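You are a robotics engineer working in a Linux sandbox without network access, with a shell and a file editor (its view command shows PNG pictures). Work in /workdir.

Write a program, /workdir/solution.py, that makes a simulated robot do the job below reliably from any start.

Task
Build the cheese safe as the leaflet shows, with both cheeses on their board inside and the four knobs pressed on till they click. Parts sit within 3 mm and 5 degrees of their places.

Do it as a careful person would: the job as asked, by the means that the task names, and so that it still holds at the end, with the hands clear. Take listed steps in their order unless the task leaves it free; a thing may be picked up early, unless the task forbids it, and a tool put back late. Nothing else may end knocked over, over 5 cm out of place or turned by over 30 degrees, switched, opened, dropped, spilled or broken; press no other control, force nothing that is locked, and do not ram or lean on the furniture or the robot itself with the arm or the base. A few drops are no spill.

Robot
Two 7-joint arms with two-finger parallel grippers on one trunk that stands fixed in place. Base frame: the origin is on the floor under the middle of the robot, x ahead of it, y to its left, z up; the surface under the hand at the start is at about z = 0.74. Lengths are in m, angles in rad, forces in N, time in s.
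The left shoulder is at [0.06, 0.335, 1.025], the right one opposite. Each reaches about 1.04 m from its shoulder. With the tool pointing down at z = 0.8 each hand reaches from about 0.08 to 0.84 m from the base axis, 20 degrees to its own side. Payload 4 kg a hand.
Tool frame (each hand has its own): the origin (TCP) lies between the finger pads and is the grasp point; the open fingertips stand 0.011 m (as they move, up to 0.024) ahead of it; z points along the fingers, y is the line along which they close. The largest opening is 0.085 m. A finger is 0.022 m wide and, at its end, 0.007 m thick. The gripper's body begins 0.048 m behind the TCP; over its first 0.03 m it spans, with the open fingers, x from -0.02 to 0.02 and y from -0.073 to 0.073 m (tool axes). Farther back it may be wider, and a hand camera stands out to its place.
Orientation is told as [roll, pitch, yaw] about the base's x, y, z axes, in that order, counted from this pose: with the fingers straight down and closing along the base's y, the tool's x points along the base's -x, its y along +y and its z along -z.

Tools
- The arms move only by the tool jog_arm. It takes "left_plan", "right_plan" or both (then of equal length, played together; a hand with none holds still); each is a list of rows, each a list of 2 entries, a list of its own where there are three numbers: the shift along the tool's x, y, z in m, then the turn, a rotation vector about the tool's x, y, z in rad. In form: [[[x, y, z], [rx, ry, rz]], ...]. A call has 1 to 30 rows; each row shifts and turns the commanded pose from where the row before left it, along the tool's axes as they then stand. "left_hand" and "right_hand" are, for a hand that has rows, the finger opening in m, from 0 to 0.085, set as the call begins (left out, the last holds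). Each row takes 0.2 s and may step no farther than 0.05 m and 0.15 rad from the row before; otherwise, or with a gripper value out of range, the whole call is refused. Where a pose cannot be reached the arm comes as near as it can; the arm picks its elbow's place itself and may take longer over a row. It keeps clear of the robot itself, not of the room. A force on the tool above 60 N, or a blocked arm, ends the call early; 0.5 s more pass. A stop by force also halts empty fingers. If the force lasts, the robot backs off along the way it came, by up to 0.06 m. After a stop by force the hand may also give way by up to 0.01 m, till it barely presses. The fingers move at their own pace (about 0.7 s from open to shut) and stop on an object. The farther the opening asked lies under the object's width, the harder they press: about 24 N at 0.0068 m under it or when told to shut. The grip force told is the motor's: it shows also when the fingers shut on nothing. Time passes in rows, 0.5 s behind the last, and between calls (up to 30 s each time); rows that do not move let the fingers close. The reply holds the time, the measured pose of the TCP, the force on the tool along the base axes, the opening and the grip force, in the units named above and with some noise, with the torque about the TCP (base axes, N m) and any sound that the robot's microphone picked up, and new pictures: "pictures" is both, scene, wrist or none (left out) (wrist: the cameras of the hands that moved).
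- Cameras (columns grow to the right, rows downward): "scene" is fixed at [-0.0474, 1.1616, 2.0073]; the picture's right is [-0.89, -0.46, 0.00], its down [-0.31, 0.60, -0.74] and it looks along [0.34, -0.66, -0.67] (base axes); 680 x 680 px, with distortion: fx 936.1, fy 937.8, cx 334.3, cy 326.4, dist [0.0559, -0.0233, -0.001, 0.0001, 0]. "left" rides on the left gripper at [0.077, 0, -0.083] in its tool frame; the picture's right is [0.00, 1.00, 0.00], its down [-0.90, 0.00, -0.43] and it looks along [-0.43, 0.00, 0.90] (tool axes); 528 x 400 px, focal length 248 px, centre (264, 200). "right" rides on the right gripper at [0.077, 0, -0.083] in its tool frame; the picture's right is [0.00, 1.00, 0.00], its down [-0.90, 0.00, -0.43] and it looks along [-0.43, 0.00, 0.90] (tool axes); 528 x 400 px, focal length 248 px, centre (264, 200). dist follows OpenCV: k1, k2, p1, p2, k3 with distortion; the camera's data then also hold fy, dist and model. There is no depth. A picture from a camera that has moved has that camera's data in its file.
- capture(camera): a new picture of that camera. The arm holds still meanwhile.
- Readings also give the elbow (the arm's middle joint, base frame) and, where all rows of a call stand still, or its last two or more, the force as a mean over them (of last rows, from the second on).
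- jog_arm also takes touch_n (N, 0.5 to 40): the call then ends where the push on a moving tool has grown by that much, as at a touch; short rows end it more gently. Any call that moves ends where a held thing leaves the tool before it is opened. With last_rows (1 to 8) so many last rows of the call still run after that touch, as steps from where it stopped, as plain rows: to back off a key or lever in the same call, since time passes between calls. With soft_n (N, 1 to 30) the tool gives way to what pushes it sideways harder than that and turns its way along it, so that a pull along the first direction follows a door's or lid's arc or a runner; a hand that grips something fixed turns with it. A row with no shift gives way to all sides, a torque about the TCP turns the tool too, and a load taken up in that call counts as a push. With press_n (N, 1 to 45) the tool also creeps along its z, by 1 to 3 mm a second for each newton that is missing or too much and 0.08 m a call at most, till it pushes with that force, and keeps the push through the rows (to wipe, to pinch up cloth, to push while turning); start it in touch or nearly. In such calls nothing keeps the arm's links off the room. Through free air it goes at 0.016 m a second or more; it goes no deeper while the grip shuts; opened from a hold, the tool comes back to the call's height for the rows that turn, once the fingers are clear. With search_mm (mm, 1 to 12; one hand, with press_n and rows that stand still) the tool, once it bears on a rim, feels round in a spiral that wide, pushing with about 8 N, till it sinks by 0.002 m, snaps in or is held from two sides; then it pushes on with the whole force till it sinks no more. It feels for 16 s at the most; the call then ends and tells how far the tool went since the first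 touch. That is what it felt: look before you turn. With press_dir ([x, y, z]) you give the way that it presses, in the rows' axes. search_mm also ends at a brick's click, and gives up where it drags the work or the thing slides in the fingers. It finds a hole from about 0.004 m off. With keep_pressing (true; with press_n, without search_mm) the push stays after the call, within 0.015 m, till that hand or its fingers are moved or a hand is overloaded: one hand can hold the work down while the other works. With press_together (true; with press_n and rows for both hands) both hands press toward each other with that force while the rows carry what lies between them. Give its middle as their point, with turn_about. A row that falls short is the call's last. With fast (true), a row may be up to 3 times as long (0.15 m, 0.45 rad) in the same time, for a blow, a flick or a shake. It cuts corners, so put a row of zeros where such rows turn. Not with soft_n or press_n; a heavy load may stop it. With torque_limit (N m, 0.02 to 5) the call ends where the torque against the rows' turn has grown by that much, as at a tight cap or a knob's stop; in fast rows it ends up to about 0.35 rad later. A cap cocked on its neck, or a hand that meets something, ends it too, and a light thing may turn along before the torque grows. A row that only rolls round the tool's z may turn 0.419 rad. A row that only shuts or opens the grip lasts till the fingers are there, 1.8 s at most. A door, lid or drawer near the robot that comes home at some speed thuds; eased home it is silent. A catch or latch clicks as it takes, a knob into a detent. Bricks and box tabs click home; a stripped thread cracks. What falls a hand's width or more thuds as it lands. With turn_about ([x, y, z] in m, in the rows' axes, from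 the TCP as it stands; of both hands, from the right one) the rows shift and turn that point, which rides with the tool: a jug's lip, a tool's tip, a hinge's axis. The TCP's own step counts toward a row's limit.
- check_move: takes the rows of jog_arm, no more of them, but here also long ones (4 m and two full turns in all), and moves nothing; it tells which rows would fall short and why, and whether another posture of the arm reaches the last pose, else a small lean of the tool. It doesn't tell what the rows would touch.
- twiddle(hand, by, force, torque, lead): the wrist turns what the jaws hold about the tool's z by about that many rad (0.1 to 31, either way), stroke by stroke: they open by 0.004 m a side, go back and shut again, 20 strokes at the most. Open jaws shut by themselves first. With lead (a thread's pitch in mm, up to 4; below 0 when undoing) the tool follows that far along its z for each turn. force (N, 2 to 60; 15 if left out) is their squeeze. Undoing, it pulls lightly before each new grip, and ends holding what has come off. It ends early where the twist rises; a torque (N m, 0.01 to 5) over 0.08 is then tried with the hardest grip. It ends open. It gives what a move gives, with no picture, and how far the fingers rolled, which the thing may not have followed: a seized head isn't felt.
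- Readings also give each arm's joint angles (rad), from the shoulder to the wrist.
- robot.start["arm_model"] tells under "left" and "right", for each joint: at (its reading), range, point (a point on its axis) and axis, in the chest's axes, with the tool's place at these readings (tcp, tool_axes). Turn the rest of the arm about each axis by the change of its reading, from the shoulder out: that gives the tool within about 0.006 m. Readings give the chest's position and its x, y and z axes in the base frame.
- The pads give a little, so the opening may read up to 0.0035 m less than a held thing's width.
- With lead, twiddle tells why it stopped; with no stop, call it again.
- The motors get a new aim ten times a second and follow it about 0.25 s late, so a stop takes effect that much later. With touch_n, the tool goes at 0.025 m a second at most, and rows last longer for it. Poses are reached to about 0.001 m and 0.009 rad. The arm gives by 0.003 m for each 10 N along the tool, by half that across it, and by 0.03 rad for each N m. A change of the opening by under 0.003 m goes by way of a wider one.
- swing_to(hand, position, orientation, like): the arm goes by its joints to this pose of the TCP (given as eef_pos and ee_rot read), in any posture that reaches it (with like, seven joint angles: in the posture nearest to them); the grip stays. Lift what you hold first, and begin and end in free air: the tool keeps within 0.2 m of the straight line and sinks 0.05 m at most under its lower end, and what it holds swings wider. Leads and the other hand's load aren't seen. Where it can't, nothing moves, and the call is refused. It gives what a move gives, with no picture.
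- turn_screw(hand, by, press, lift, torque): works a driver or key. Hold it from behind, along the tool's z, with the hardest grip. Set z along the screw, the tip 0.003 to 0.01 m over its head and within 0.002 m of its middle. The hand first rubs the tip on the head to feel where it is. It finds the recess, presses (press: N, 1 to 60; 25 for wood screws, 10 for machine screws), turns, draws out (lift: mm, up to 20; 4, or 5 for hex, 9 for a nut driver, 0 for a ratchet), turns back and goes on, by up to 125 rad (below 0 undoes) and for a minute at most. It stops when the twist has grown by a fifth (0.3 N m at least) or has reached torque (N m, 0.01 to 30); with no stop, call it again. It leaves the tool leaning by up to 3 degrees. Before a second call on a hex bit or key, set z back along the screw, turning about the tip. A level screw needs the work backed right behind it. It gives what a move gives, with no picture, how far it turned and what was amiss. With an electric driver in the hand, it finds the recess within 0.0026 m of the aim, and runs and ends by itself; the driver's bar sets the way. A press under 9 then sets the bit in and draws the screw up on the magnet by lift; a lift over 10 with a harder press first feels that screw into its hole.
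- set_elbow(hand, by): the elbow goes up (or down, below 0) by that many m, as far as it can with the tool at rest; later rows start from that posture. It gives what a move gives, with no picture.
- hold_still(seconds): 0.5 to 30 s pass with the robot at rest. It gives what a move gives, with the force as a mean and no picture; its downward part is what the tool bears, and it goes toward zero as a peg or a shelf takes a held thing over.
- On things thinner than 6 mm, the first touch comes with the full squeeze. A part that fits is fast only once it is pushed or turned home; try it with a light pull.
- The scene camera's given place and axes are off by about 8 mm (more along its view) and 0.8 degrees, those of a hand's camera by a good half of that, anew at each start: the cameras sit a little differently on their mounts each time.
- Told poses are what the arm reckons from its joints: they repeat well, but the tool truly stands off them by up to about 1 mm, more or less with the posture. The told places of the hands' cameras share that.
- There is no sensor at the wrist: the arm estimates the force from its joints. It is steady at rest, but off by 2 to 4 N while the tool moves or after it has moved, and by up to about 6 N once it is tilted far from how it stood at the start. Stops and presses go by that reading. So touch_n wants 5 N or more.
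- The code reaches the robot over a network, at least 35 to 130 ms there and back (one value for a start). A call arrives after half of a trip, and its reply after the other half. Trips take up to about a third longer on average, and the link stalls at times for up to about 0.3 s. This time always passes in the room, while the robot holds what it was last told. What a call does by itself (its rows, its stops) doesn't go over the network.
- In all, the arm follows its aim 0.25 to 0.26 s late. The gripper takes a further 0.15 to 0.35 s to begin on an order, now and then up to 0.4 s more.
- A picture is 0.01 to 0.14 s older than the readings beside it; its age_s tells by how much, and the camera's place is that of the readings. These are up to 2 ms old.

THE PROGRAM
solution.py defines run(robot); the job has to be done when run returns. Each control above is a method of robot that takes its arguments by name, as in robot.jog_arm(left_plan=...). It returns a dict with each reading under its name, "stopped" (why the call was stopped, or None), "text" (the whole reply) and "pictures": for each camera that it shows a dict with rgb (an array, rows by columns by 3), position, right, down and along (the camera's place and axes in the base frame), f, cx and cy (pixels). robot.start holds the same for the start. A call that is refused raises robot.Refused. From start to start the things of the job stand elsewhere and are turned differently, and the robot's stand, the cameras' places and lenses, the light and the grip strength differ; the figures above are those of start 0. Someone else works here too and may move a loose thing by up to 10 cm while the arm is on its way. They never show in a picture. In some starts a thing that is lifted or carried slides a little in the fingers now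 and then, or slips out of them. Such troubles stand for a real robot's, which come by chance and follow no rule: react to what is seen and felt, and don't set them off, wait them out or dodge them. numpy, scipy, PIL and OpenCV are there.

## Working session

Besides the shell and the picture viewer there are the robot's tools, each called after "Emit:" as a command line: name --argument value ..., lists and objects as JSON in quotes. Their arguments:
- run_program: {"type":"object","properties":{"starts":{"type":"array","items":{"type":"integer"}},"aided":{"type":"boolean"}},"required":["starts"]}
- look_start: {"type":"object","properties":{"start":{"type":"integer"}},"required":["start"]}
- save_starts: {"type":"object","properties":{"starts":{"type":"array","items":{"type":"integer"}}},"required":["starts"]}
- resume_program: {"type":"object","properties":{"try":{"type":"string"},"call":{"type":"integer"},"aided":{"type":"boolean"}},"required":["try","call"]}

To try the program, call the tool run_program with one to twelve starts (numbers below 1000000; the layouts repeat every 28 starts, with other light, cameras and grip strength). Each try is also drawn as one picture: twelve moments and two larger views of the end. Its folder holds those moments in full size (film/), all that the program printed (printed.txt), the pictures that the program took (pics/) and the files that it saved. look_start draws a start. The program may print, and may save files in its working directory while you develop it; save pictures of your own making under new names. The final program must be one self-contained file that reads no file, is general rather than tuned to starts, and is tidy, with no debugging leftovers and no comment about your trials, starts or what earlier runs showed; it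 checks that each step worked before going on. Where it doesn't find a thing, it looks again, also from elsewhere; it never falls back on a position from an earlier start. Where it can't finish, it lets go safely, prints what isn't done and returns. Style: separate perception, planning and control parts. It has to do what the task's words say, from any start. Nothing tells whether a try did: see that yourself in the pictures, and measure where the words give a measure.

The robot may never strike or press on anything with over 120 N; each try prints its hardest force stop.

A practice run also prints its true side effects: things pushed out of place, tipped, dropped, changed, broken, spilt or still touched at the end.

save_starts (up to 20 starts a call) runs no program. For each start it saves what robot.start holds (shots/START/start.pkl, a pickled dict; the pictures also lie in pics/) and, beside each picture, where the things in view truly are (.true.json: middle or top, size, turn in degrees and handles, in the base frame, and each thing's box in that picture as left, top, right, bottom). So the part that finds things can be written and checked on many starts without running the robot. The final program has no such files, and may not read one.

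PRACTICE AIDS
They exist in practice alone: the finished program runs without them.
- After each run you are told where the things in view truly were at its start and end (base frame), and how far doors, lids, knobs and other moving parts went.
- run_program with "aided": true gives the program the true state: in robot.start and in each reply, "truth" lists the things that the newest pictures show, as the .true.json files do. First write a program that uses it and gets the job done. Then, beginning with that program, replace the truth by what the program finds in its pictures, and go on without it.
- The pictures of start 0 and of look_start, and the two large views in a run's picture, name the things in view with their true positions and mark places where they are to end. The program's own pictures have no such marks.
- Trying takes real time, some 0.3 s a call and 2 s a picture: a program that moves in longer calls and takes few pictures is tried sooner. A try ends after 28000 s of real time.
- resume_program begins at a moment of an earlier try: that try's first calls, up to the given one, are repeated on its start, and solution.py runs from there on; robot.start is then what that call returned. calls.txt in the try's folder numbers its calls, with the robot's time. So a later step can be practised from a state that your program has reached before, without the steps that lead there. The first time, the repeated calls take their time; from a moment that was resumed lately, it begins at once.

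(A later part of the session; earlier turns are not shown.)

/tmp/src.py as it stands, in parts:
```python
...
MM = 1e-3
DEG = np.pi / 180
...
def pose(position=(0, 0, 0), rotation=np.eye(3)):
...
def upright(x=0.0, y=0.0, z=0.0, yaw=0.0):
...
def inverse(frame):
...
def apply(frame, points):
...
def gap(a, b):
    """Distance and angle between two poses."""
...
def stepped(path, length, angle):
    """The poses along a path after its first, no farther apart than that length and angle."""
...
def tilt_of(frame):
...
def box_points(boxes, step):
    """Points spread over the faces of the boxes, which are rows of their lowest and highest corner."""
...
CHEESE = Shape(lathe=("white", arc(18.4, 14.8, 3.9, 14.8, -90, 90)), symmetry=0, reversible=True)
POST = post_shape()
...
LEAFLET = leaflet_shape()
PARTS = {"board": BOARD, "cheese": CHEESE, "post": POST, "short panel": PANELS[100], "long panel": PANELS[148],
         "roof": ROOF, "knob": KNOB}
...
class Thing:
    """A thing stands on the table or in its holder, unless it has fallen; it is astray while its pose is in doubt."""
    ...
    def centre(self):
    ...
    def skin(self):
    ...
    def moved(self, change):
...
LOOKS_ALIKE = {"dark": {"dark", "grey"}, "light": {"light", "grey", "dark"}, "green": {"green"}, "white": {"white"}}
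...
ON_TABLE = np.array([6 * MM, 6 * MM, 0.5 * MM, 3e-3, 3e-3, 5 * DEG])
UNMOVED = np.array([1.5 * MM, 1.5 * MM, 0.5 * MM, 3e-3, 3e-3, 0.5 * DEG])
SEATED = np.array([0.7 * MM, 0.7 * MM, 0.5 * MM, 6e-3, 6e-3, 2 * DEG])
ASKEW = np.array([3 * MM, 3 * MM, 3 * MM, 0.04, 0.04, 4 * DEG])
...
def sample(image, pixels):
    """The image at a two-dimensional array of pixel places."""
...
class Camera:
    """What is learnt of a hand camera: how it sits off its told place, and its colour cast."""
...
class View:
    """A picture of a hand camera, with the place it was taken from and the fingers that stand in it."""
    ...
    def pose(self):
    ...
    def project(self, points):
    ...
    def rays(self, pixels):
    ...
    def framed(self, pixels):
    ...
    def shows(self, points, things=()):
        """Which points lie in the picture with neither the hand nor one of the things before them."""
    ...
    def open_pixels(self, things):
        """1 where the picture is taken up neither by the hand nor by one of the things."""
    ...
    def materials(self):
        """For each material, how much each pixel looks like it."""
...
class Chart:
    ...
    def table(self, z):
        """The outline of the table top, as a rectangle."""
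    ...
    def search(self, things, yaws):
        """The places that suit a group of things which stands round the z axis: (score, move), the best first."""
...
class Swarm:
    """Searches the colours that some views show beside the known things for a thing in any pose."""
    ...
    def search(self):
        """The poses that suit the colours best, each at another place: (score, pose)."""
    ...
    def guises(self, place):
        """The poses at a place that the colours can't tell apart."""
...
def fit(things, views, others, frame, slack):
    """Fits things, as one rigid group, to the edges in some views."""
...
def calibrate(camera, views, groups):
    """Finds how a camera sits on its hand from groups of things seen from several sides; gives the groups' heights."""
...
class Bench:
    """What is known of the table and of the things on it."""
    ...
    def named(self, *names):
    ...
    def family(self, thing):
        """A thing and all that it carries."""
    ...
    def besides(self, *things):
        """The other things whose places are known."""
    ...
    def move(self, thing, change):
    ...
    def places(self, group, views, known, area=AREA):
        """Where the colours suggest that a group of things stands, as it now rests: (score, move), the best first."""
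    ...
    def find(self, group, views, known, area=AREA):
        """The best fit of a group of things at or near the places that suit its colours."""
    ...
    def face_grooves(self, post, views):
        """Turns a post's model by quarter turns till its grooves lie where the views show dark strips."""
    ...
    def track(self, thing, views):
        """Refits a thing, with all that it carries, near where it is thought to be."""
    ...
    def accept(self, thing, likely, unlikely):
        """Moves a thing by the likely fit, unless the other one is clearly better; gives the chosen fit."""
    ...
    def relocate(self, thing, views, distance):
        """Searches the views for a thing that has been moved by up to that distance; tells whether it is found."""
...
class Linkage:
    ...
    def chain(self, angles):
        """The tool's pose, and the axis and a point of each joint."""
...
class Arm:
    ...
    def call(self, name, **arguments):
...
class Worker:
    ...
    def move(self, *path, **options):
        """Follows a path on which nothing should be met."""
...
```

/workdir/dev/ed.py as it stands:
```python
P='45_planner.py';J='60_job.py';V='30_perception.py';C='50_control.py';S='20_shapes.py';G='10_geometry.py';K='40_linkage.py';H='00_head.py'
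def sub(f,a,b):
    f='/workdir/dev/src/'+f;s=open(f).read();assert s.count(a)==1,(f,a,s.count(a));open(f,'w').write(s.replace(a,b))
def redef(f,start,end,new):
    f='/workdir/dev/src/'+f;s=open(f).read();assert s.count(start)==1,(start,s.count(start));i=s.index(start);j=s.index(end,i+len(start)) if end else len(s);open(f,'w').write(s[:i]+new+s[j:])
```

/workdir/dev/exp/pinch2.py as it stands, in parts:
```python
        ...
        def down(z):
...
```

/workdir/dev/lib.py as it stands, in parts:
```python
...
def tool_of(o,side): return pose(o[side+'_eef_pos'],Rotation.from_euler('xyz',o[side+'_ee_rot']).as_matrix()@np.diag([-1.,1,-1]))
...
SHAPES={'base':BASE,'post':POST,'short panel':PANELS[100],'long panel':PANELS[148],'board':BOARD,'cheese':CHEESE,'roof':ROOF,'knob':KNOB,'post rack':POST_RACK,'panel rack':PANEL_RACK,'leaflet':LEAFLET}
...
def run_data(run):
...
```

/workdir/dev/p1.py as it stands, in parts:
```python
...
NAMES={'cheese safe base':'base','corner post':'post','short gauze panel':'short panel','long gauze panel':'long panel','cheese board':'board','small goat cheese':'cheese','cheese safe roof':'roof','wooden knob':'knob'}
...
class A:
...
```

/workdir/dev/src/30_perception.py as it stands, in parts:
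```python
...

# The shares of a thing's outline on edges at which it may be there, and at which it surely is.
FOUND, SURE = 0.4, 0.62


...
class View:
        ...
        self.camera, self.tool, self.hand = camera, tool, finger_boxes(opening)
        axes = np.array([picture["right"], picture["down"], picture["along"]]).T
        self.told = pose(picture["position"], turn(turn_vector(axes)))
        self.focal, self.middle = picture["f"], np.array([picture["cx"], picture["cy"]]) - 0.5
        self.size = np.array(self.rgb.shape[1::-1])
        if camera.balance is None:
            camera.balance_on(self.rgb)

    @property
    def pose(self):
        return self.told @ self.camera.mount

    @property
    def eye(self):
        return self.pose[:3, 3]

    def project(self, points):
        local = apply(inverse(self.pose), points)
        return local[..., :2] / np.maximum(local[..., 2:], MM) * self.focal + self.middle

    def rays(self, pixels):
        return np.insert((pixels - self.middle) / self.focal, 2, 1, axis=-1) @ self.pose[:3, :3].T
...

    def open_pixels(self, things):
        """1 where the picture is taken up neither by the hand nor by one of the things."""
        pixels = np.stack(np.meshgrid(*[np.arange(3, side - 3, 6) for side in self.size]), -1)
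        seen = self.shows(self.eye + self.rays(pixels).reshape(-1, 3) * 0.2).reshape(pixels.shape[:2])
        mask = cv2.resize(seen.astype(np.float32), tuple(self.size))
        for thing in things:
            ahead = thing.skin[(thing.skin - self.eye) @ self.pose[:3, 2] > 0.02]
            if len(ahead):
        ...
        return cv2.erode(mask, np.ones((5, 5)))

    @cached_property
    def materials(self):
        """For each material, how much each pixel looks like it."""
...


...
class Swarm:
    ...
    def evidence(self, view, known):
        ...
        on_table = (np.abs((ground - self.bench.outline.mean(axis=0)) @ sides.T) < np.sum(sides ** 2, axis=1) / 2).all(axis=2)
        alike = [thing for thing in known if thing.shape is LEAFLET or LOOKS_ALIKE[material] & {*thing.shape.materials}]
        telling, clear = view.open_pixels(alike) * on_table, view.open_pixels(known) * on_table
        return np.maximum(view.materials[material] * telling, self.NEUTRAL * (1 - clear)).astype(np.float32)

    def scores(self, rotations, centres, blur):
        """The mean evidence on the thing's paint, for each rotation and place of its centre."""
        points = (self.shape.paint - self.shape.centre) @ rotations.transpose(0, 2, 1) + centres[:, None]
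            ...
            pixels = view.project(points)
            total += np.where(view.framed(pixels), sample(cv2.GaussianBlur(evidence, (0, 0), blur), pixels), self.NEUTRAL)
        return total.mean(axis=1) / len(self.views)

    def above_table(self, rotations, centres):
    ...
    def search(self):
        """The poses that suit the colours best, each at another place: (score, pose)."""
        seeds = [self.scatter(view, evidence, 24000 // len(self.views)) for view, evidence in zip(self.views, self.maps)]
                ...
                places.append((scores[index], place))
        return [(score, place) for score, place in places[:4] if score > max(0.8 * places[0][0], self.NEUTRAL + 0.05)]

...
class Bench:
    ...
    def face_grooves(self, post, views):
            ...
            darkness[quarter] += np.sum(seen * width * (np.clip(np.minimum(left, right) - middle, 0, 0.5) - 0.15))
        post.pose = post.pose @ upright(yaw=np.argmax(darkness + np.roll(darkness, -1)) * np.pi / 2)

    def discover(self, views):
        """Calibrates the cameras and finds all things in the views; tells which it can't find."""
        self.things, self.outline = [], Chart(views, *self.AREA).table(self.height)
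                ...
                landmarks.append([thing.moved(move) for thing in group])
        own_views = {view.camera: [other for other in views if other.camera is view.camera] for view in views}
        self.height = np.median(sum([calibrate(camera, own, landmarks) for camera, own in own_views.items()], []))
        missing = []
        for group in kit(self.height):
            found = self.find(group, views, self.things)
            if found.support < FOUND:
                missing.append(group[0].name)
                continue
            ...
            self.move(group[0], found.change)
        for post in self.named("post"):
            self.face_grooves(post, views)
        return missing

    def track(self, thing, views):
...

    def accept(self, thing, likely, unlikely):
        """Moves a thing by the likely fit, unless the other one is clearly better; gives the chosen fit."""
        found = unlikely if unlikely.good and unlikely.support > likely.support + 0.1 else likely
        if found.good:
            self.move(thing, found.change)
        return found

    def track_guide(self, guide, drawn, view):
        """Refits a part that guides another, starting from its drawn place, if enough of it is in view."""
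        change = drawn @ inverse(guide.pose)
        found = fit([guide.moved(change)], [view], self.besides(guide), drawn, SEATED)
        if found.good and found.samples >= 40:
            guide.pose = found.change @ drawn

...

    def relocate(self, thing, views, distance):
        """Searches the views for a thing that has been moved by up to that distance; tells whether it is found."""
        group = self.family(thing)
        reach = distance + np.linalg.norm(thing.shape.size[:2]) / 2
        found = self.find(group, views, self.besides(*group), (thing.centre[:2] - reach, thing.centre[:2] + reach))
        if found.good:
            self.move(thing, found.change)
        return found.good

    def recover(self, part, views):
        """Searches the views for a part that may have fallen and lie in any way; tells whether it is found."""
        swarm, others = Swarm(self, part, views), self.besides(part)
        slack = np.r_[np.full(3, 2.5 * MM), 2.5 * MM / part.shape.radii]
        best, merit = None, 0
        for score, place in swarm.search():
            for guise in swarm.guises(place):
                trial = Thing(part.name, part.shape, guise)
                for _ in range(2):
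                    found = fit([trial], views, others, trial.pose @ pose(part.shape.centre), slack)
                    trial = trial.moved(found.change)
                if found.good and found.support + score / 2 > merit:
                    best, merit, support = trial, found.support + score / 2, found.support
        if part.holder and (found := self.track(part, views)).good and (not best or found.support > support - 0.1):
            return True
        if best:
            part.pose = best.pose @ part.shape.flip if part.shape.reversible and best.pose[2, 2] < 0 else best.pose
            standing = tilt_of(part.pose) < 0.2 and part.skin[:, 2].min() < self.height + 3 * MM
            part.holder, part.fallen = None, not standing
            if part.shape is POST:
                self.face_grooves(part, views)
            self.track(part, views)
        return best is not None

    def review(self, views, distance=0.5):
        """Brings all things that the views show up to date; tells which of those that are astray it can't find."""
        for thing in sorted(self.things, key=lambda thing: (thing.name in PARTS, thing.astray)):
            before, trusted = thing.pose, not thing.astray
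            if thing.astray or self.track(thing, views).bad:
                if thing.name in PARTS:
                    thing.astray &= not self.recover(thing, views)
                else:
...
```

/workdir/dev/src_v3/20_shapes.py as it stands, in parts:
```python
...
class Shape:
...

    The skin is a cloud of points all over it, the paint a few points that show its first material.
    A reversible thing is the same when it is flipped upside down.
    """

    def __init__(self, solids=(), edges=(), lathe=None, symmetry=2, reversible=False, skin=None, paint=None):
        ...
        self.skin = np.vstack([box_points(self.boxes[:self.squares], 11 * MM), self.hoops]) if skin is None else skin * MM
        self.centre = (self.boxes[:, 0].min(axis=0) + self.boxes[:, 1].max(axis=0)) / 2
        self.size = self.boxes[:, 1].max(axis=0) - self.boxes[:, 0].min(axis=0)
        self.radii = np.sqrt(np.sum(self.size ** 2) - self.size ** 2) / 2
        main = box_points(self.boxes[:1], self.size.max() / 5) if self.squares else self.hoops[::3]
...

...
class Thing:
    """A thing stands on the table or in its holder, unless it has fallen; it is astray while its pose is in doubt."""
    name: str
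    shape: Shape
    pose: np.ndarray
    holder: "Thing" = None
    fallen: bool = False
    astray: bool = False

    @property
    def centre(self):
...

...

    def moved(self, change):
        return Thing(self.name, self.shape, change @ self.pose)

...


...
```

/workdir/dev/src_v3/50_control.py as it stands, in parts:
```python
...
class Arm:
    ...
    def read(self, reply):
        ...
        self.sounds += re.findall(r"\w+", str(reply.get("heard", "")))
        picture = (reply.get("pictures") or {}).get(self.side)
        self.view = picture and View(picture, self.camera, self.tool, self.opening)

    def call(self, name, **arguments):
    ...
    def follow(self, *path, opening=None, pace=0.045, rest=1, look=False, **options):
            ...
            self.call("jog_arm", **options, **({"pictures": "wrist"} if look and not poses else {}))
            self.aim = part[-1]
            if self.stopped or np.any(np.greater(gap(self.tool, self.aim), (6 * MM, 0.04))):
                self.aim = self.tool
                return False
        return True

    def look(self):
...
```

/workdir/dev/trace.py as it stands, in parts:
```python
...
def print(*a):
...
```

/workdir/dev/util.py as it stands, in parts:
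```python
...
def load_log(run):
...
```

```bash
cd /workdir; sed -n '/^255 /,/^265 /p' runs/025_start120/notes.txt | cut -c1-150; echo; sed -n '/^193 /,/^198 /p' runs/025_start130/notes.txt | cut -c1-150; echo;  sed -n '/^131 /,/^146 /p' runs/025_start113/notes.txt | grep -v "fit base"| cut -c1-150; sed -n '/^154 /,/^161 /p' runs/025_start113/notes.txt | cut -c1-150
```

```text
255 jog l t692 r14 p[0.814, 0.1883, 0.9529] F[-0.2, -1.6, -0.6] w0.0448 g0.0 q3 -0.22 _hand=0.045  
256 jog l t699 r5 p[0.8134, 0.188, 0.8137] F[0.2, -1.6, -0.5] w0.0448 g0.0 q3 -0.20 uch_n=12 wrist  
     fit knob+0 v1 0.90/40 d[ 0.2  0.2 -0.2] r[-0.  0.  0.]
     fit knob+0 v1 0.90/40 d[ 0.2  0.2 -0.2] r[-0.  0.  0.]
257 jog l t700 r1 p[0.8137, 0.1881, 0.7929] F[0.2, 0.1, 0.6] w0.0448 g0.0 q3 -0.20   
258 jog l t701 r2 p[0.8137, 0.188, 0.7674] F[-0.7, 0.3, -1.0] w0.0448 g0.0 q3 -0.20 uch_n=10 wrist  
     fit knob+0 v1 0.84/53 d[ 0.   0.1 -0.1] r[-0.  0.  0.]
     fit knob+0 v1 0.84/53 d[ 0.   0.1 -0.1] r[-0.  0.  0.]
259 jog l t704 r6 p[0.8137, 0.188, 0.7678] F[0.6, -0.1, -0.8] w0.0224 g26.7 q3 -0.20 _hand=0  
260 jog l t706 r6 p[0.8137, 0.1883, 0.793] F[-0.5, -0.8, -2.3] w0.0224 g26.5 q3 -0.20   
261 jog l t710 r21 p[0.6175, -0.0738, 0.9489] F[-0.2, 0.0, -0.9] w0.0219 g26.5 q3 -0.34 wrist  
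     TRUE [-2. -0. -1.] tilt 7
     fit base+14 v1 0.69/166 d[-1.8  0.4 -0.6] r[-2. -4. -1.]
     fit base+14 v1 0.69/166 d[-1.8  0.4 -0.6] r[-2. -4. -1.]
     fit post+0 v1 0.57/16 d[-0.1 -0.1  0. ] r[ 0. -1.  0.]
     fit knob+0 v1 0.78/32 d[-0.3  0.7 -0.1] r[-114.  -11.    1.]
     HOLD d[-0.8  0.7 -0.4] r[-114.   -8.    0.]
262 jog l t714 r11 p[0.6178, -0.0741, 0.8974] F[0.6, -1.7, 0.3] w0.0219 g26.4 q3 -0.33 uch_n=6 stopped in row 4 (left hand): TOUCH 
263 jog l t716 r5 p[0.6175, -0.0732, 0.8974] F[0.0, -0.2, -0.4] w0.0448 g0.0 q3 -0.33 _hand=0.045  
264 jog l t718 r4 p[0.618, -0.0731, 0.954] F[0.3, -0.3, -0.6] w0.0448 g0.1 q3 -0.34 wrist  
MISHAP the knob can't be put in; looking again
265 jog l t719 r2 p[0.6174, -0.0731, 0.9896] F[0.0, 1.0, -0.3] w0.0448 g0.0 q3 -0.34   

193 jog r t562 r5 p[0.734, -0.0746, 0.8599] F[-0.4, 0.6, -0.2] w0.0218 g0.0 q3 -0.04 _hand=0.022  
194 jog r t563 r4 p[0.7337, -0.0747, 0.9087] F[-0.2, 0.1, -1.3] w0.0218 g0.1 q3 -0.04 wrist  
195 jog l t564 r1 p[0.5588, -0.02, 1.0279] F[-1.4, -1.5, 0.5] w0.0359 g0.1 q3 -0.06 wrist  
     fit base+10 v1 0.61/969 d[-0.7  1.3 -2.7] r[0. 0. 2.]
     fit long panel+0 v2 0.68/144 d[-0.8 -0.6 -0.6] r[-2. -3.  8.]
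     fit long panel+0 v2 0.67/216 d[-0.9  2.2  1.7] r[30. -6.  9.]
PLAN long panel right pitch 0 cost 0.03h68
196 swi l t571 r0 p[0.3601, 0.5599, 1.0801] F[1.9, -2.7, 1.7] w0.0359 g0.1 q3 0.04   
197 jog r t578 r30 p[0.7436, -0.2944, 0.9236] F[-0.6, 0.7, -0.5] w0.0218 g0.1 q3 -0.11 _hand=0.022  
MISHAP the right arm was stopped on its way; looking again
PLAN long panel right pitch 0 cost 0.03h68
198 jog r t579 r3 p[0.7446, -0.292, 0.9299] F[-1.3, 0.4, -0.7] w0.0218 g0.1 q3 -0.11 _hand=0.022  

131 jog r t395 r6 p[0.6948, -0.3981, 0.8535] F[0.1, 0.7, -1.6] w0.0055 g19.4 q3 -0.36   
132 jog r t399 r16 p[0.7049, -0.1749, 0.9992] F[-1.7, 1.0, -0.3] w0.0055 g19.3 q3 -0.38 wrist  
     TRUE [-0.  0. -2.] tilt 1
133 swi l t405 r0 p[0.5301, -0.1277, 1.027] F[-1.6, -0.1, -0.1] w0.0365 g0.0 q3 -0.03   
     fit post+0 v1 0.68/62 d[-0.  -0.1  0. ] r[  0.   0. -18.]
     fit post+0 v1 0.87/103 d[-0.6  0.   0. ] r[ 0.  3. -7.]
134 jog l t406 r1 p[0.5304, -0.1275, 1.0269] F[-1.5, 0.2, -0.1] w0.0365 g0.2 q3 -0.03 wrist  
     fit short panel+0 v2 0.55/248 d[ 0.4  0.1 -0.5] r[-4. -1. -1.]
     HOLD d[ 1.1  0.1 -1. ] r[-4. -1. -1.]
135 jog r t409 r3 p[0.7037, -0.1767, 0.9669] F[0.2, 0.8, -0.9] w0.0055 g19.3 q3 -0.38 uch_n=8 wrist  
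     TRUE [-0. -1. -1.] tilt 0
     fit post+0 v1 0.62/40 d[-0.1  0.   0. ] r[ 2. -0.  2.]
     fit post+0 v1 0.89/100 d[-0.4 -0.1  0.1] r[-0. -1. -8.]
136 jog l t410 r1 p[0.5304, -0.1275, 1.0269] F[-0.6, 0.1, 0.8] w0.0365 g0.1 q3 -0.03 wrist  
     fit short panel+0 v2 0.51/250 d[-0.1 -0.3 -0.3] r[1. 3. 2.]
     HOLD d[ 1.  -0.2 -1.4] r[-3.  1.  0.]
137 jog r t414 r3 p[0.7044, -0.1768, 0.9407] F[0.0, 1.2, -1.2] w0.0055 g18.9 q3 -0.38 uch_n=8 wrist  
     TRUE [-0. -0. -1.] tilt 0
     fit post+0 v1 0.71/29 d[-0.   0.2  0. ] r[2. 0. 6.]
     fit post+0 v1 0.87/96 d[-0.6 -0.   0.1] r[1. 1. 7.]
138 jog l t416 r1 p[0.5304, -0.1275, 1.0269] F[-0.9, 0.2, 0.5] w0.0365 g0.1 q3 -0.03 wrist  
     fit short panel+0 v2 0.55/245 d[-0.3  0.   0. ] r[ 0. -2. -0.]
     HOLD d[ 0.7 -0.2 -1.3] r[-3. -0.  0.]
139 jog r t417 r2 p[0.7047, -0.1755, 0.9412] F[-1.0, 0.4, -1.3] w0.0055 g18.9 q3 -0.38   
140 jog r t418 r2 p[0.7042, -0.1757, 0.9287] F[-0.6, 0.9, -1.5] w0.0055 g18.8 q3 -0.38 uch_n=7 wrist  
     TRUE [-0. -0. -1.] tilt 0
141 jog l t419 r1 p[0.5304, -0.1275, 1.0269] F[-1.1, -0.1, 0.3] w0.0365 g0.0 q3 -0.03 wrist  
     fit short panel+0 v2 0.55/226 d[0.  0.2 0.1] r[ 1.  1. -0.]
     HOLD d[ 0.7  0.  -1.2] r[-2.  1. -0.]
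142 jog r t424 r4 p[0.7049, -0.1758, 0.8496] F[-0.4, 1.1, -0.3] w0.0055 g19.2 q3 -0.37 uch_n=7 stopped in row 4 (right hand): TOUCH 
143 jog r t425 r1 p[0.7049, -0.1758, 0.8496] F[-0.1, 0.8, -0.9] w0.0055 g18.9 q3 -0.37 wrist  
     TRUE [ 0. -1. -1.] tilt 1
144 jog l t426 r1 p[0.5304, -0.1275, 1.0269] F[-0.4, -0.5, -0.6] w0.0365 g0.1 q3 -0.03 wrist  
     fit short panel+0 v2 0.41/131 d[ 1.  -0.   0.4] r[ 2.  1. -1.]
     HOLD d[ 5.2  0.4 -4.1] r[-16. -69.  -3.]
MISHAP the short panel doesn't go in; trying again
145 jog r t431 r13 p[0.7049, -0.1753, 0.9639] F[-1.2, 0.9, -2.0] w0.0055 g19.1 q3 -0.37   
146 jog r t432 r4 p[0.705, -0.1813, 1.0001] F[1.2, 1.0, -1.0] w0.0055 g19.1 q3 -0.40 wrist  
154 jog r t452 r4 p[0.7058, -0.1763, 0.8495] F[0.0, 1.6, -2.8] w0.0055 g18.7 q3 -0.39 uch_n=7 stopped in row 3 (right hand): TOUCH 
155 jog r t454 r3 p[0.7066, -0.1758, 0.8486] F[-1.6, 1.7, 7.8] w0.0055 g18.9 q3 -0.39 uch_n=10  
156 jog r t455 r1 p[0.7066, -0.1758, 0.8486] F[-1.6, 1.6, 7.7] w0.0055 g19.3 q3 -0.39 wrist  
     TRUE [-3. -1. -2.] tilt 1
157 jog l t455 r1 p[0.5302, -0.1274, 1.0271] F[-0.7, -0.4, 0.1] w0.0365 g0.1 q3 -0.03 wrist  
     fit base+7 v1 0.65/741 d[ 1.7  0.9 -1.3] r[ 0. -0. -4.]
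     fit short panel+0 v2 0.56/142 d[-1.1  0.4 -0.4] r[-4. -3.  1.]
     HOLD d[ 1.5  0.3 -3.8] r[ -9. -68.  -2.]
INSERT short panel off [3.4 0.7 2.5]
158 jog r t458 r5 p[0.7071, -0.1761, 0.8488] F[-0.1, -0.1, -1.0] w0.022 g0.1 q3 -0.39 _hand=0.022  
159 jog r t460 r5 p[0.7061, -0.1761, 0.9067] F[0.3, -0.2, -0.7] w0.022 g0.2 q3 -0.39 wrist  
160 jog l t461 r1 p[0.5304, -0.1275, 1.0269] F[-0.5, -1.0, -0.6] w0.0365 g0.0 q3 -0.03 wrist  
     fit base+8 v1 0.63/860 d[ 1.6  0.8 -1.7] r[ 0. -0. -5.]
     fit short panel+0 v2 0.61/166 d[-0.3  0.4 -0.1] r[-7. -1.  0.]
     fit short panel+0 v2 0.72/228 d[-1.2  3.   3.5] r[22. 19. -2.]
MISHAP the short panel needs a closer look; looking again
161 swi l t467 r0 p[0.3599, 0.5602, 1.0805] F[0.1, 0.2, 1.7] w0.0365 g0.1 q3 0.04   
```

```bash
cd /workdir/dev; cat > r1.py <<'E'
# offline: replay the reviews of a run
from lib import *
from p1 import NAMES,A
import sys
def reviews(run): return [f for f in run_data(run)[1] if f['n']==-1]
def restore(run,f):
    P=run_data(run)[0];B=Bench();B.outline=f['outline'];B.height=f['height']
    B.things=[Thing(b[0],SHAPES[b[0]],b[1].copy(),None,b[3],b[4]) for b in f['bench']]
    for t,b in zip(B.things,f['bench']):
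        t.holder=None if b[2] is None else B.things[b[2]]
        if len(b)>5: t.haunts=[(p,None if h is None else B.things[h]) for p,h in b[5]]
    views=[]
    for n,m,bal in zip(f['ns'],f['mounts'],f['balance']):
        s=P[n];c=Camera();c.mount,c.balance=m,bal;views.append(View(s['pic'],c,tool_of(s['out'],s['side']),s['out'][s['side']+'_width']))
    T=[]
    for n in f['ns']:
        tr=P[n]['out'].get('truth') or [];T+=tr['things'] if isinstance(tr,dict) else tr
    return B,views,T
def err(t,T):
    m=[x for x in T if NAMES[x['name']]==t.name]
    if not m: return '?'
    x=min(m,key=lambda x:np.linalg.norm(t.centre-x['centre']));return f"{np.linalg.norm(t.centre-x['centre'])*1e3:.0f}mm t{tilt_of(t.pose)/DEG:.0f}/{x['tilt']}"
def arms_of(run): st=load_log(run)[0][2];return [A(st,'left'),A(st,'right')]
if __name__=='__main__':
  for run in sys.argv[1:]:
    for f in reviews(run):
        B,views,T=restore(run,f)
        for part in [t for t in B.things if t.astray and t.name in PARTS and not t.holder]:
            sw=Swarm(B,part,views);others=B.besides(part);slack = np.r_[np.full(3, 2.5 * MM), 2.5 * MM / part.shape.radii];out=[]
            for score,place in sw.search():
                r=[]
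                for guise in sw.guises(place):
                    trial = Thing(part.name, part.shape, guise)
                    for _ in range(2):
                        found = fit([trial], views, others, trial.pose @ pose(part.shape.centre), slack);trial = trial.moved(found.change)
                    r.append((found.merit,found.samples,trial))
                m,n,t=max(r,key=lambda x:x[0]);out.append(f'[{score:.2f} {m:.2f}/{n} {err(t,T)}]')
            print(run[4:],f['ns'][0],len(views),part.name,' '.join(out),flush=True)
E
export OMP_NUM_THREADS=1; time (python r1.py 025_start{138,112} > /tmp/a.txt & python r1.py 025_start{116,136,120} 024_start57 > /tmp/b.txt; wait); cat /tmp/a.txt /tmp/b.txt
```

```text
start138 59 3 cheese [0.47 0.42/63 280mm t75/0] [0.46 0.35/86 276mm t87/0] [0.45 0.25/132 242mm t84/0] [0.45 0.29/108 255mm t75/0]
start138 69 3 cheese [0.53 0.18/154 288mm t132/0] [0.53 0.13/240 286mm t81/0] [0.53 0.17/211 280mm t63/0]
start138 80 3 cheese [0.53 0.20/128 291mm t78/0] [0.53 0.21/151 283mm t80/0]
start138 89 8 cheese [0.36 0.42/177 363mm t81/0] [0.36 0.40/101 365mm t67/0] [0.35 0.37/226 357mm t80/0]
start138 107 3 cheese 
start138 151 3 cheese [0.36 0.35/142 297mm t88/0]
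start138 161 8 cheese 
start138 161 16 cheese 
start112 275 3 knob [0.68 0.83/182 2mm t79/83]
start112 283 3 knob [0.69 0.84/184 2mm t79/83]
start116 36 3 cheese [0.43 0.81/169 2mm t3/0] [0.40 0.59/244 1mm t91/0]
start116 286 3 knob [0.67 0.82/180 1mm t82/82]
start116 294 3 knob [0.65 0.83/175 1mm t80/82]
start136 259 3 knob [0.68 0.76/157 285mm t89/0]
start136 267 3 knob [0.74 0.84/179 285mm t82/0]
start120 268 3 knob [0.40 0.26/165 202mm t57/0] [0.40 0.21/165 212mm t86/0] [0.39 0.22/176 199mm t74/0] [0.39 0.27/152 205mm t22/0]
start120 278 8 knob [0.38 0.29/247 415mm t95/0] [0.37 0.27/236 408mm t87/0] [0.37 0.28/238 398mm t96/0]
start120 278 16 knob [0.37 0.29/401 431mm t91/0] [0.37 0.31/380 415mm t93/0] [0.37 0.32/355 439mm t78/0] [0.36 0.29/413 424mm t85/0]
real	1m13.841s
user	1m52.496s
sys	0m2.256s
```

```bash
cd /workdir/dev; python - <<'E'
from ed import *
# --- perception
redef(V,"    def open_pixels(self","    @cached_property\n    def materials",'''    def open_pixels(self, things, materials=None):
        """1 where the picture is taken up neither by the hand nor by the things, or those of their solids that are
        of certain materials."""
        pixels = np.stack(np.meshgrid(*[np.arange(3, side - 3, 6) for side in self.size]), -1)
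        seen = self.shows(self.eye + self.rays(pixels).reshape(-1, 3) * 0.2).reshape(pixels.shape[:2])
        mask = np.ones(self.size[::-1], np.float32)
        solids = [(material, apply(thing.pose, cloud)) for thing in things for material, cloud in thing.shape.clouds]
        for material, cloud in sorted(solids, key=lambda solid: solid[1][:, 2].max()):
            ahead = cloud[(cloud - self.eye) @ self.pose[:3, 2] > 0.02]
            if len(ahead):
                hull = cv2.convexHull(self.project(ahead).round().astype(np.int32))
                cv2.fillConvexPoly(mask, hull, int(materials is not None and material not in {None, *materials}))
        return cv2.erode(mask * cv2.resize(seen.astype(np.float32), tuple(self.size)), np.ones((5, 5)))

''')
sub(V,'''        alike = [thing for thing in known if thing.shape is LEAFLET or LOOKS_ALIKE[material] & {*thing.shape.materials}]
        telling, clear = view.open_pixels(alike) * on_table, view.open_pixels(known) * on_table
''','''        telling, clear = view.open_pixels(known, LOOKS_ALIKE[material]) * on_table, view.open_pixels(known) * on_table
''')
sub(V,'''        """The mean evidence on the thing's paint, for each rotation and place of its centre."""''','''        """How much the views speak for the thing's paint, for each rotation and place of its centre."""''')
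sub(V,'''            total += np.where(view.framed(pixels), sample(cv2.GaussianBlur(evidence, (0, 0), blur), pixels), self.NEUTRAL)
        return total.mean(axis=1) / len(self.views)
''','''            total += view.framed(pixels) * (sample(cv2.GaussianBlur(evidence, (0, 0), blur), pixels) - self.NEUTRAL)
        return total.mean(axis=1)
''')
sub(V,'''"""The poses that suit the colours best, each at another place: (score, pose)."""''','''"""The poses that suit the colours best, each at another place."""''')
sub(V,"        return [(score, place) for score, place in places[:4] if score > max(0.8 * places[0][0], self.NEUTRAL + 0.05)]",
      "        return [place for score, place in places[:5] if score > max(0.4 * places[0][0], 0.05)]")
sub(S,'''        self.centre = (self.boxes''','''        self.clouds = [(None, self.skin)] if skin is not None else [
            (material, box_points(box[None], 20 * MM) if index < self.squares else self.hoops)
            for index, (material, box) in enumerate(zip(self.materials, self.boxes))]
        self.centre = (self.boxes''')
sub(S,'''    The skin is a cloud of points all over it, the paint a few points that show its first material.
''','''    The skin is a cloud of points all over it, and each solid has a cloud of its own, told with its material.
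    The paint is a few points that show the first material.
''')
sub(S,'''    """A thing stands on the table or in its holder, unless it has fallen; it is astray while its pose is in doubt."""
''','''    """A thing stands on the table or in its holder, unless it has fallen; it is astray while its pose is in doubt.

    Its haunts are the places where it may be then: each a holder with a pose on it, or None with a pose on the table.
    """
''')
sub(S,"    astray: bool = False\n","    astray: bool = False\n    haunts: tuple = ()\n")
sub(V,'''        for post in self.named("post"):
            self.face_grooves(post, views)
        return missing
''','''        standing = [thing for thing in self.things if not thing.holder]
        self.calibrate(views, [self.family(thing) for thing in standing[:5]])
        for thing in standing:
            self.track(thing, views)
        for post in self.named("post"):
            self.face_grooves(post, views)
        return missing
''')
sub(V,'''        own_views = {view.camera: [other for other in views if other.camera is view.camera] for view in views}
        self.height = np.median(sum([calibrate(camera, own, landmarks) for camera, own in own_views.items()], []))
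''','''        self.calibrate(views, landmarks)
''')
sub(V,'''    def discover(self, views):
''','''    def calibrate(self, views, landmarks):
        """Finds how the cameras sit on the hands, and how high the table is."""
        own_views = {view.camera: [other for other in views if other.camera is view.camera] for view in views}
        self.height = np.median(sum([calibrate(camera, own, landmarks) for camera, own in own_views.items()], []))

    def discover(self, views):
''')
sub(V,"            if found.support < FOUND:\n                missing","            if found.merit < LIKELY:\n                missing")
sub(V,'''# The shares of a thing's outline on edges at which it may be there, and at which it surely is.
FOUND, SURE = 0.4, 0.62
''','''# The shares of a thing's outline on edges at which it is gone, may be there, is likely to be, and surely is.
GONE, FOUND, LIKELY, SURE = 0.3, 0.4, 0.5, 0.62
''')
sub(V,"        post.pose = post.pose @ upright(yaw=np.argmax(darkness + np.roll(darkness, -1)) * np.pi / 2)",
"        post.pose = post.pose @ upright(yaw=np.argmax(darkness + np.roll(darkness, -1) + (5, 0, 0, 0)) * np.pi / 2)")
redef(V,"    def accept(self","    def track_guide",'''    def accept(self, thing, likely, unlikely):
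        """Moves a thing by the likely fit, unless the other one is clearly better; gives the chosen fit."""
        lead = 0.05 if likely.bad else 0.15 if thing.holder else 0.1
        found = unlikely if unlikely.good and unlikely.support > likely.support + lead else likely
        if found.good:
            self.move(thing, found.change)
        return found

    def support_at(self, part, place, views):
        """How well the views agree with a part at a certain pose."""
        return fit([Thing(part.name, part.shape, place)], views, self.besides(part), place, SEATED).merit

''')
redef(V,"    def relocate(self",None,'''    def relocate(self, thing, views, distance):
        """Searches the views for a thing that has been moved by up to that distance; tells whether it is found."""
        group = self.family(thing)
        reach = distance + np.linalg.norm(thing.shape.size[:2]) / 2
        found = self.find(group, views, self.besides(*group), (thing.centre[:2] - reach, thing.centre[:2] + reach))
        if found.merit > LIKELY:
            self.move(thing, found.change)
        return found.merit > LIKELY

    def sightings(self, part, views):
        """Where a part may be, with the merit of each place: in its haunts, upright on the table, or lying in any way."""
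        others, shape = self.besides(part), part.shape
        for holder, offset in part.haunts:
            trial = Thing(part.name, shape, holder.pose @ offset if holder else offset, holder)
            with self.without(part):
                yield self.track(trial, views).merit + (0.1 if holder else 0.02), trial
        if not shape.slender:
            trial = Thing(part.name, shape, upright(z=self.height))
            found = self.find([trial], views, others)
            yield found.merit + 0.02, trial.moved(found.change)
        swarm, slack = Swarm(self, part, views), np.r_[np.full(3, 2.5 * MM), 2.5 * MM / shape.radii]
        for guise in itertools.chain(*map(swarm.guises, swarm.search())):
            trial = Thing(part.name, shape, guise)
            for _ in range(2):
                found = fit([trial], views, others, trial.pose @ pose(shape.centre), slack)
                trial = trial.moved(found.change)
            yield found.merit, trial

    def recover(self, part, views):
        """Searches the views for a part that may have fallen; tells whether it is found."""
        merit, best = max(self.sightings(part, views), key=lambda sighting: sighting[0], default=(0, None))
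        if merit < LIKELY + 0.05:
            return False
        part.pose = best.pose @ part.shape.flip if part.shape.reversible and best.pose[2, 2] < 0 else best.pose
        standing = tilt_of(part.pose) < 0.2 and part.skin[:, 2].min() < self.height + 3 * MM
        part.holder, part.fallen = best.holder, not (standing or best.holder)
        if part.shape is POST:
            self.face_grooves(part, views)
        if not part.holder:
            self.track(part, views)
        return True

    def misses(self, thing, views):
        """Whether a thing isn't where it should be; unless its holder keeps it fast, it is refitted too."""
        if not thing.holder or thing.shape is CHEESE:
            return self.track(thing, views).bad
        found = fit([thing], views, self.besides(thing), thing.pose, SEATED)
        return found.samples >= 50 and found.support < GONE

    def review(self, views, distance=0.5):
        """Brings all things that the views show up to date; tells which of those that are astray it can't find."""
        for thing in sorted(self.things, key=lambda thing: (thing.name in PARTS, thing.astray)):
            if thing.astray or self.misses(thing, views):
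                if thing.name in PARTS:
                    thing.haunts = (*thing.haunts[:2], thing.haunt)
                    thing.astray &= not self.recover(thing, views)
                else:
                    thing.astray &= not (self.track(thing, views).merit > LIKELY or self.relocate(thing, views, distance))
        return [thing.name for thing in self.things if thing.astray]
''')
sub(V,'''            with self.without(part):
                yield self.track(trial, views).merit + (0.1 if holder else 0.02), trial
''','''            fits = [fit([trial], views, others, trial.pose, slack) for slack in trial.slacks]
            found = self.accept(trial, *fits)
            yield found.merit + (0.1 if holder else 0.02), trial
''')
sub(V,'''            fits = [fit([trial], views, others, trial.pose, slack) for slack in trial.slacks]
            found = self.accept(trial, *fits)
''','''            slacks = (SEATED, ASKEW) if holder or tilt_of(trial.pose) > 0.1 else (UNMOVED, ON_TABLE)
            found = self.accept(trial, *[fit([trial], views, others, trial.pose, slack) for slack in slacks])
''')
sub(V,'''                    thing.haunts = (*thing.haunts[:2], thing.haunt)
''','')
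sub(V,"        for holder, offset in part.haunts:\n","        for holder, offset in (part.haunt, *part.haunts):\n")
sub(S,'''    def moved(self, change):
''','''    @property
    def haunt(self):
        return self.holder, inverse(self.holder.pose) @ self.pose if self.holder else self.pose

    def moved(self, change):
''')
sub(S,'''        self.radii = np''','''        self.slender = self.size[2] > 3 * self.size.min()
        self.radii = np''')
sub(S,"    A reversible thing is the same when it is flipped upside down.\n","    A reversible thing is the same when it is flipped upside down; a slender one doesn't stand by itself.\n")
# --- control
sub(C,'''        picture = (reply.get("pictures") or {}).get(self.side)
        self.view = picture and View(picture, self.camera, self.tool, self.opening)
''','''        if picture := (reply.get("pictures") or {}).get(self.side):
            self.view = View(picture, self.camera, self.tool, self.opening)
''')
sub(C,'''            self.aim = part[-1]
            if self.stopped or np.any(np.greater(gap(self.tool, self.aim), (6 * MM, 0.04))):
                self.aim = self.tool
                return False
        return True
''','''            stopped, short = self.stopped, np.max(np.divide(gap(self.tool, part[-1]), (6 * MM, 0.04)))
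            if stopped and "left the tool" in stopped:
                self.call("hold_still", seconds=0.8)
            self.aim = self.tool if stopped or short > 1 else part[-1]
            if stopped or short > 2.5:
                return False
            if poses and short > 1:
                poses = stepped([self.aim, poses[0]], pace, 0.14) + poses[1:]
        return True
''')
E
grep -n "left the" ../runs/025_start112/notes.txt | cut -c100-300
```

```text
3 stopped in row 4 (right hand): the held thing left the tool 
 row 16 (left hand): the held thing left the tool 
```

```bash
cd /workdir; wc -l dev/src/*
```

```text
    34 dev/src/00_head.py
   123 dev/src/10_geometry.py
   245 dev/src/20_shapes.py
   616 dev/src/30_perception.py
    93 dev/src/40_linkage.py
   515 dev/src/45_planner.py
    99 dev/src/50_control.py
   532 dev/src/60_job.py
  2257 total
```

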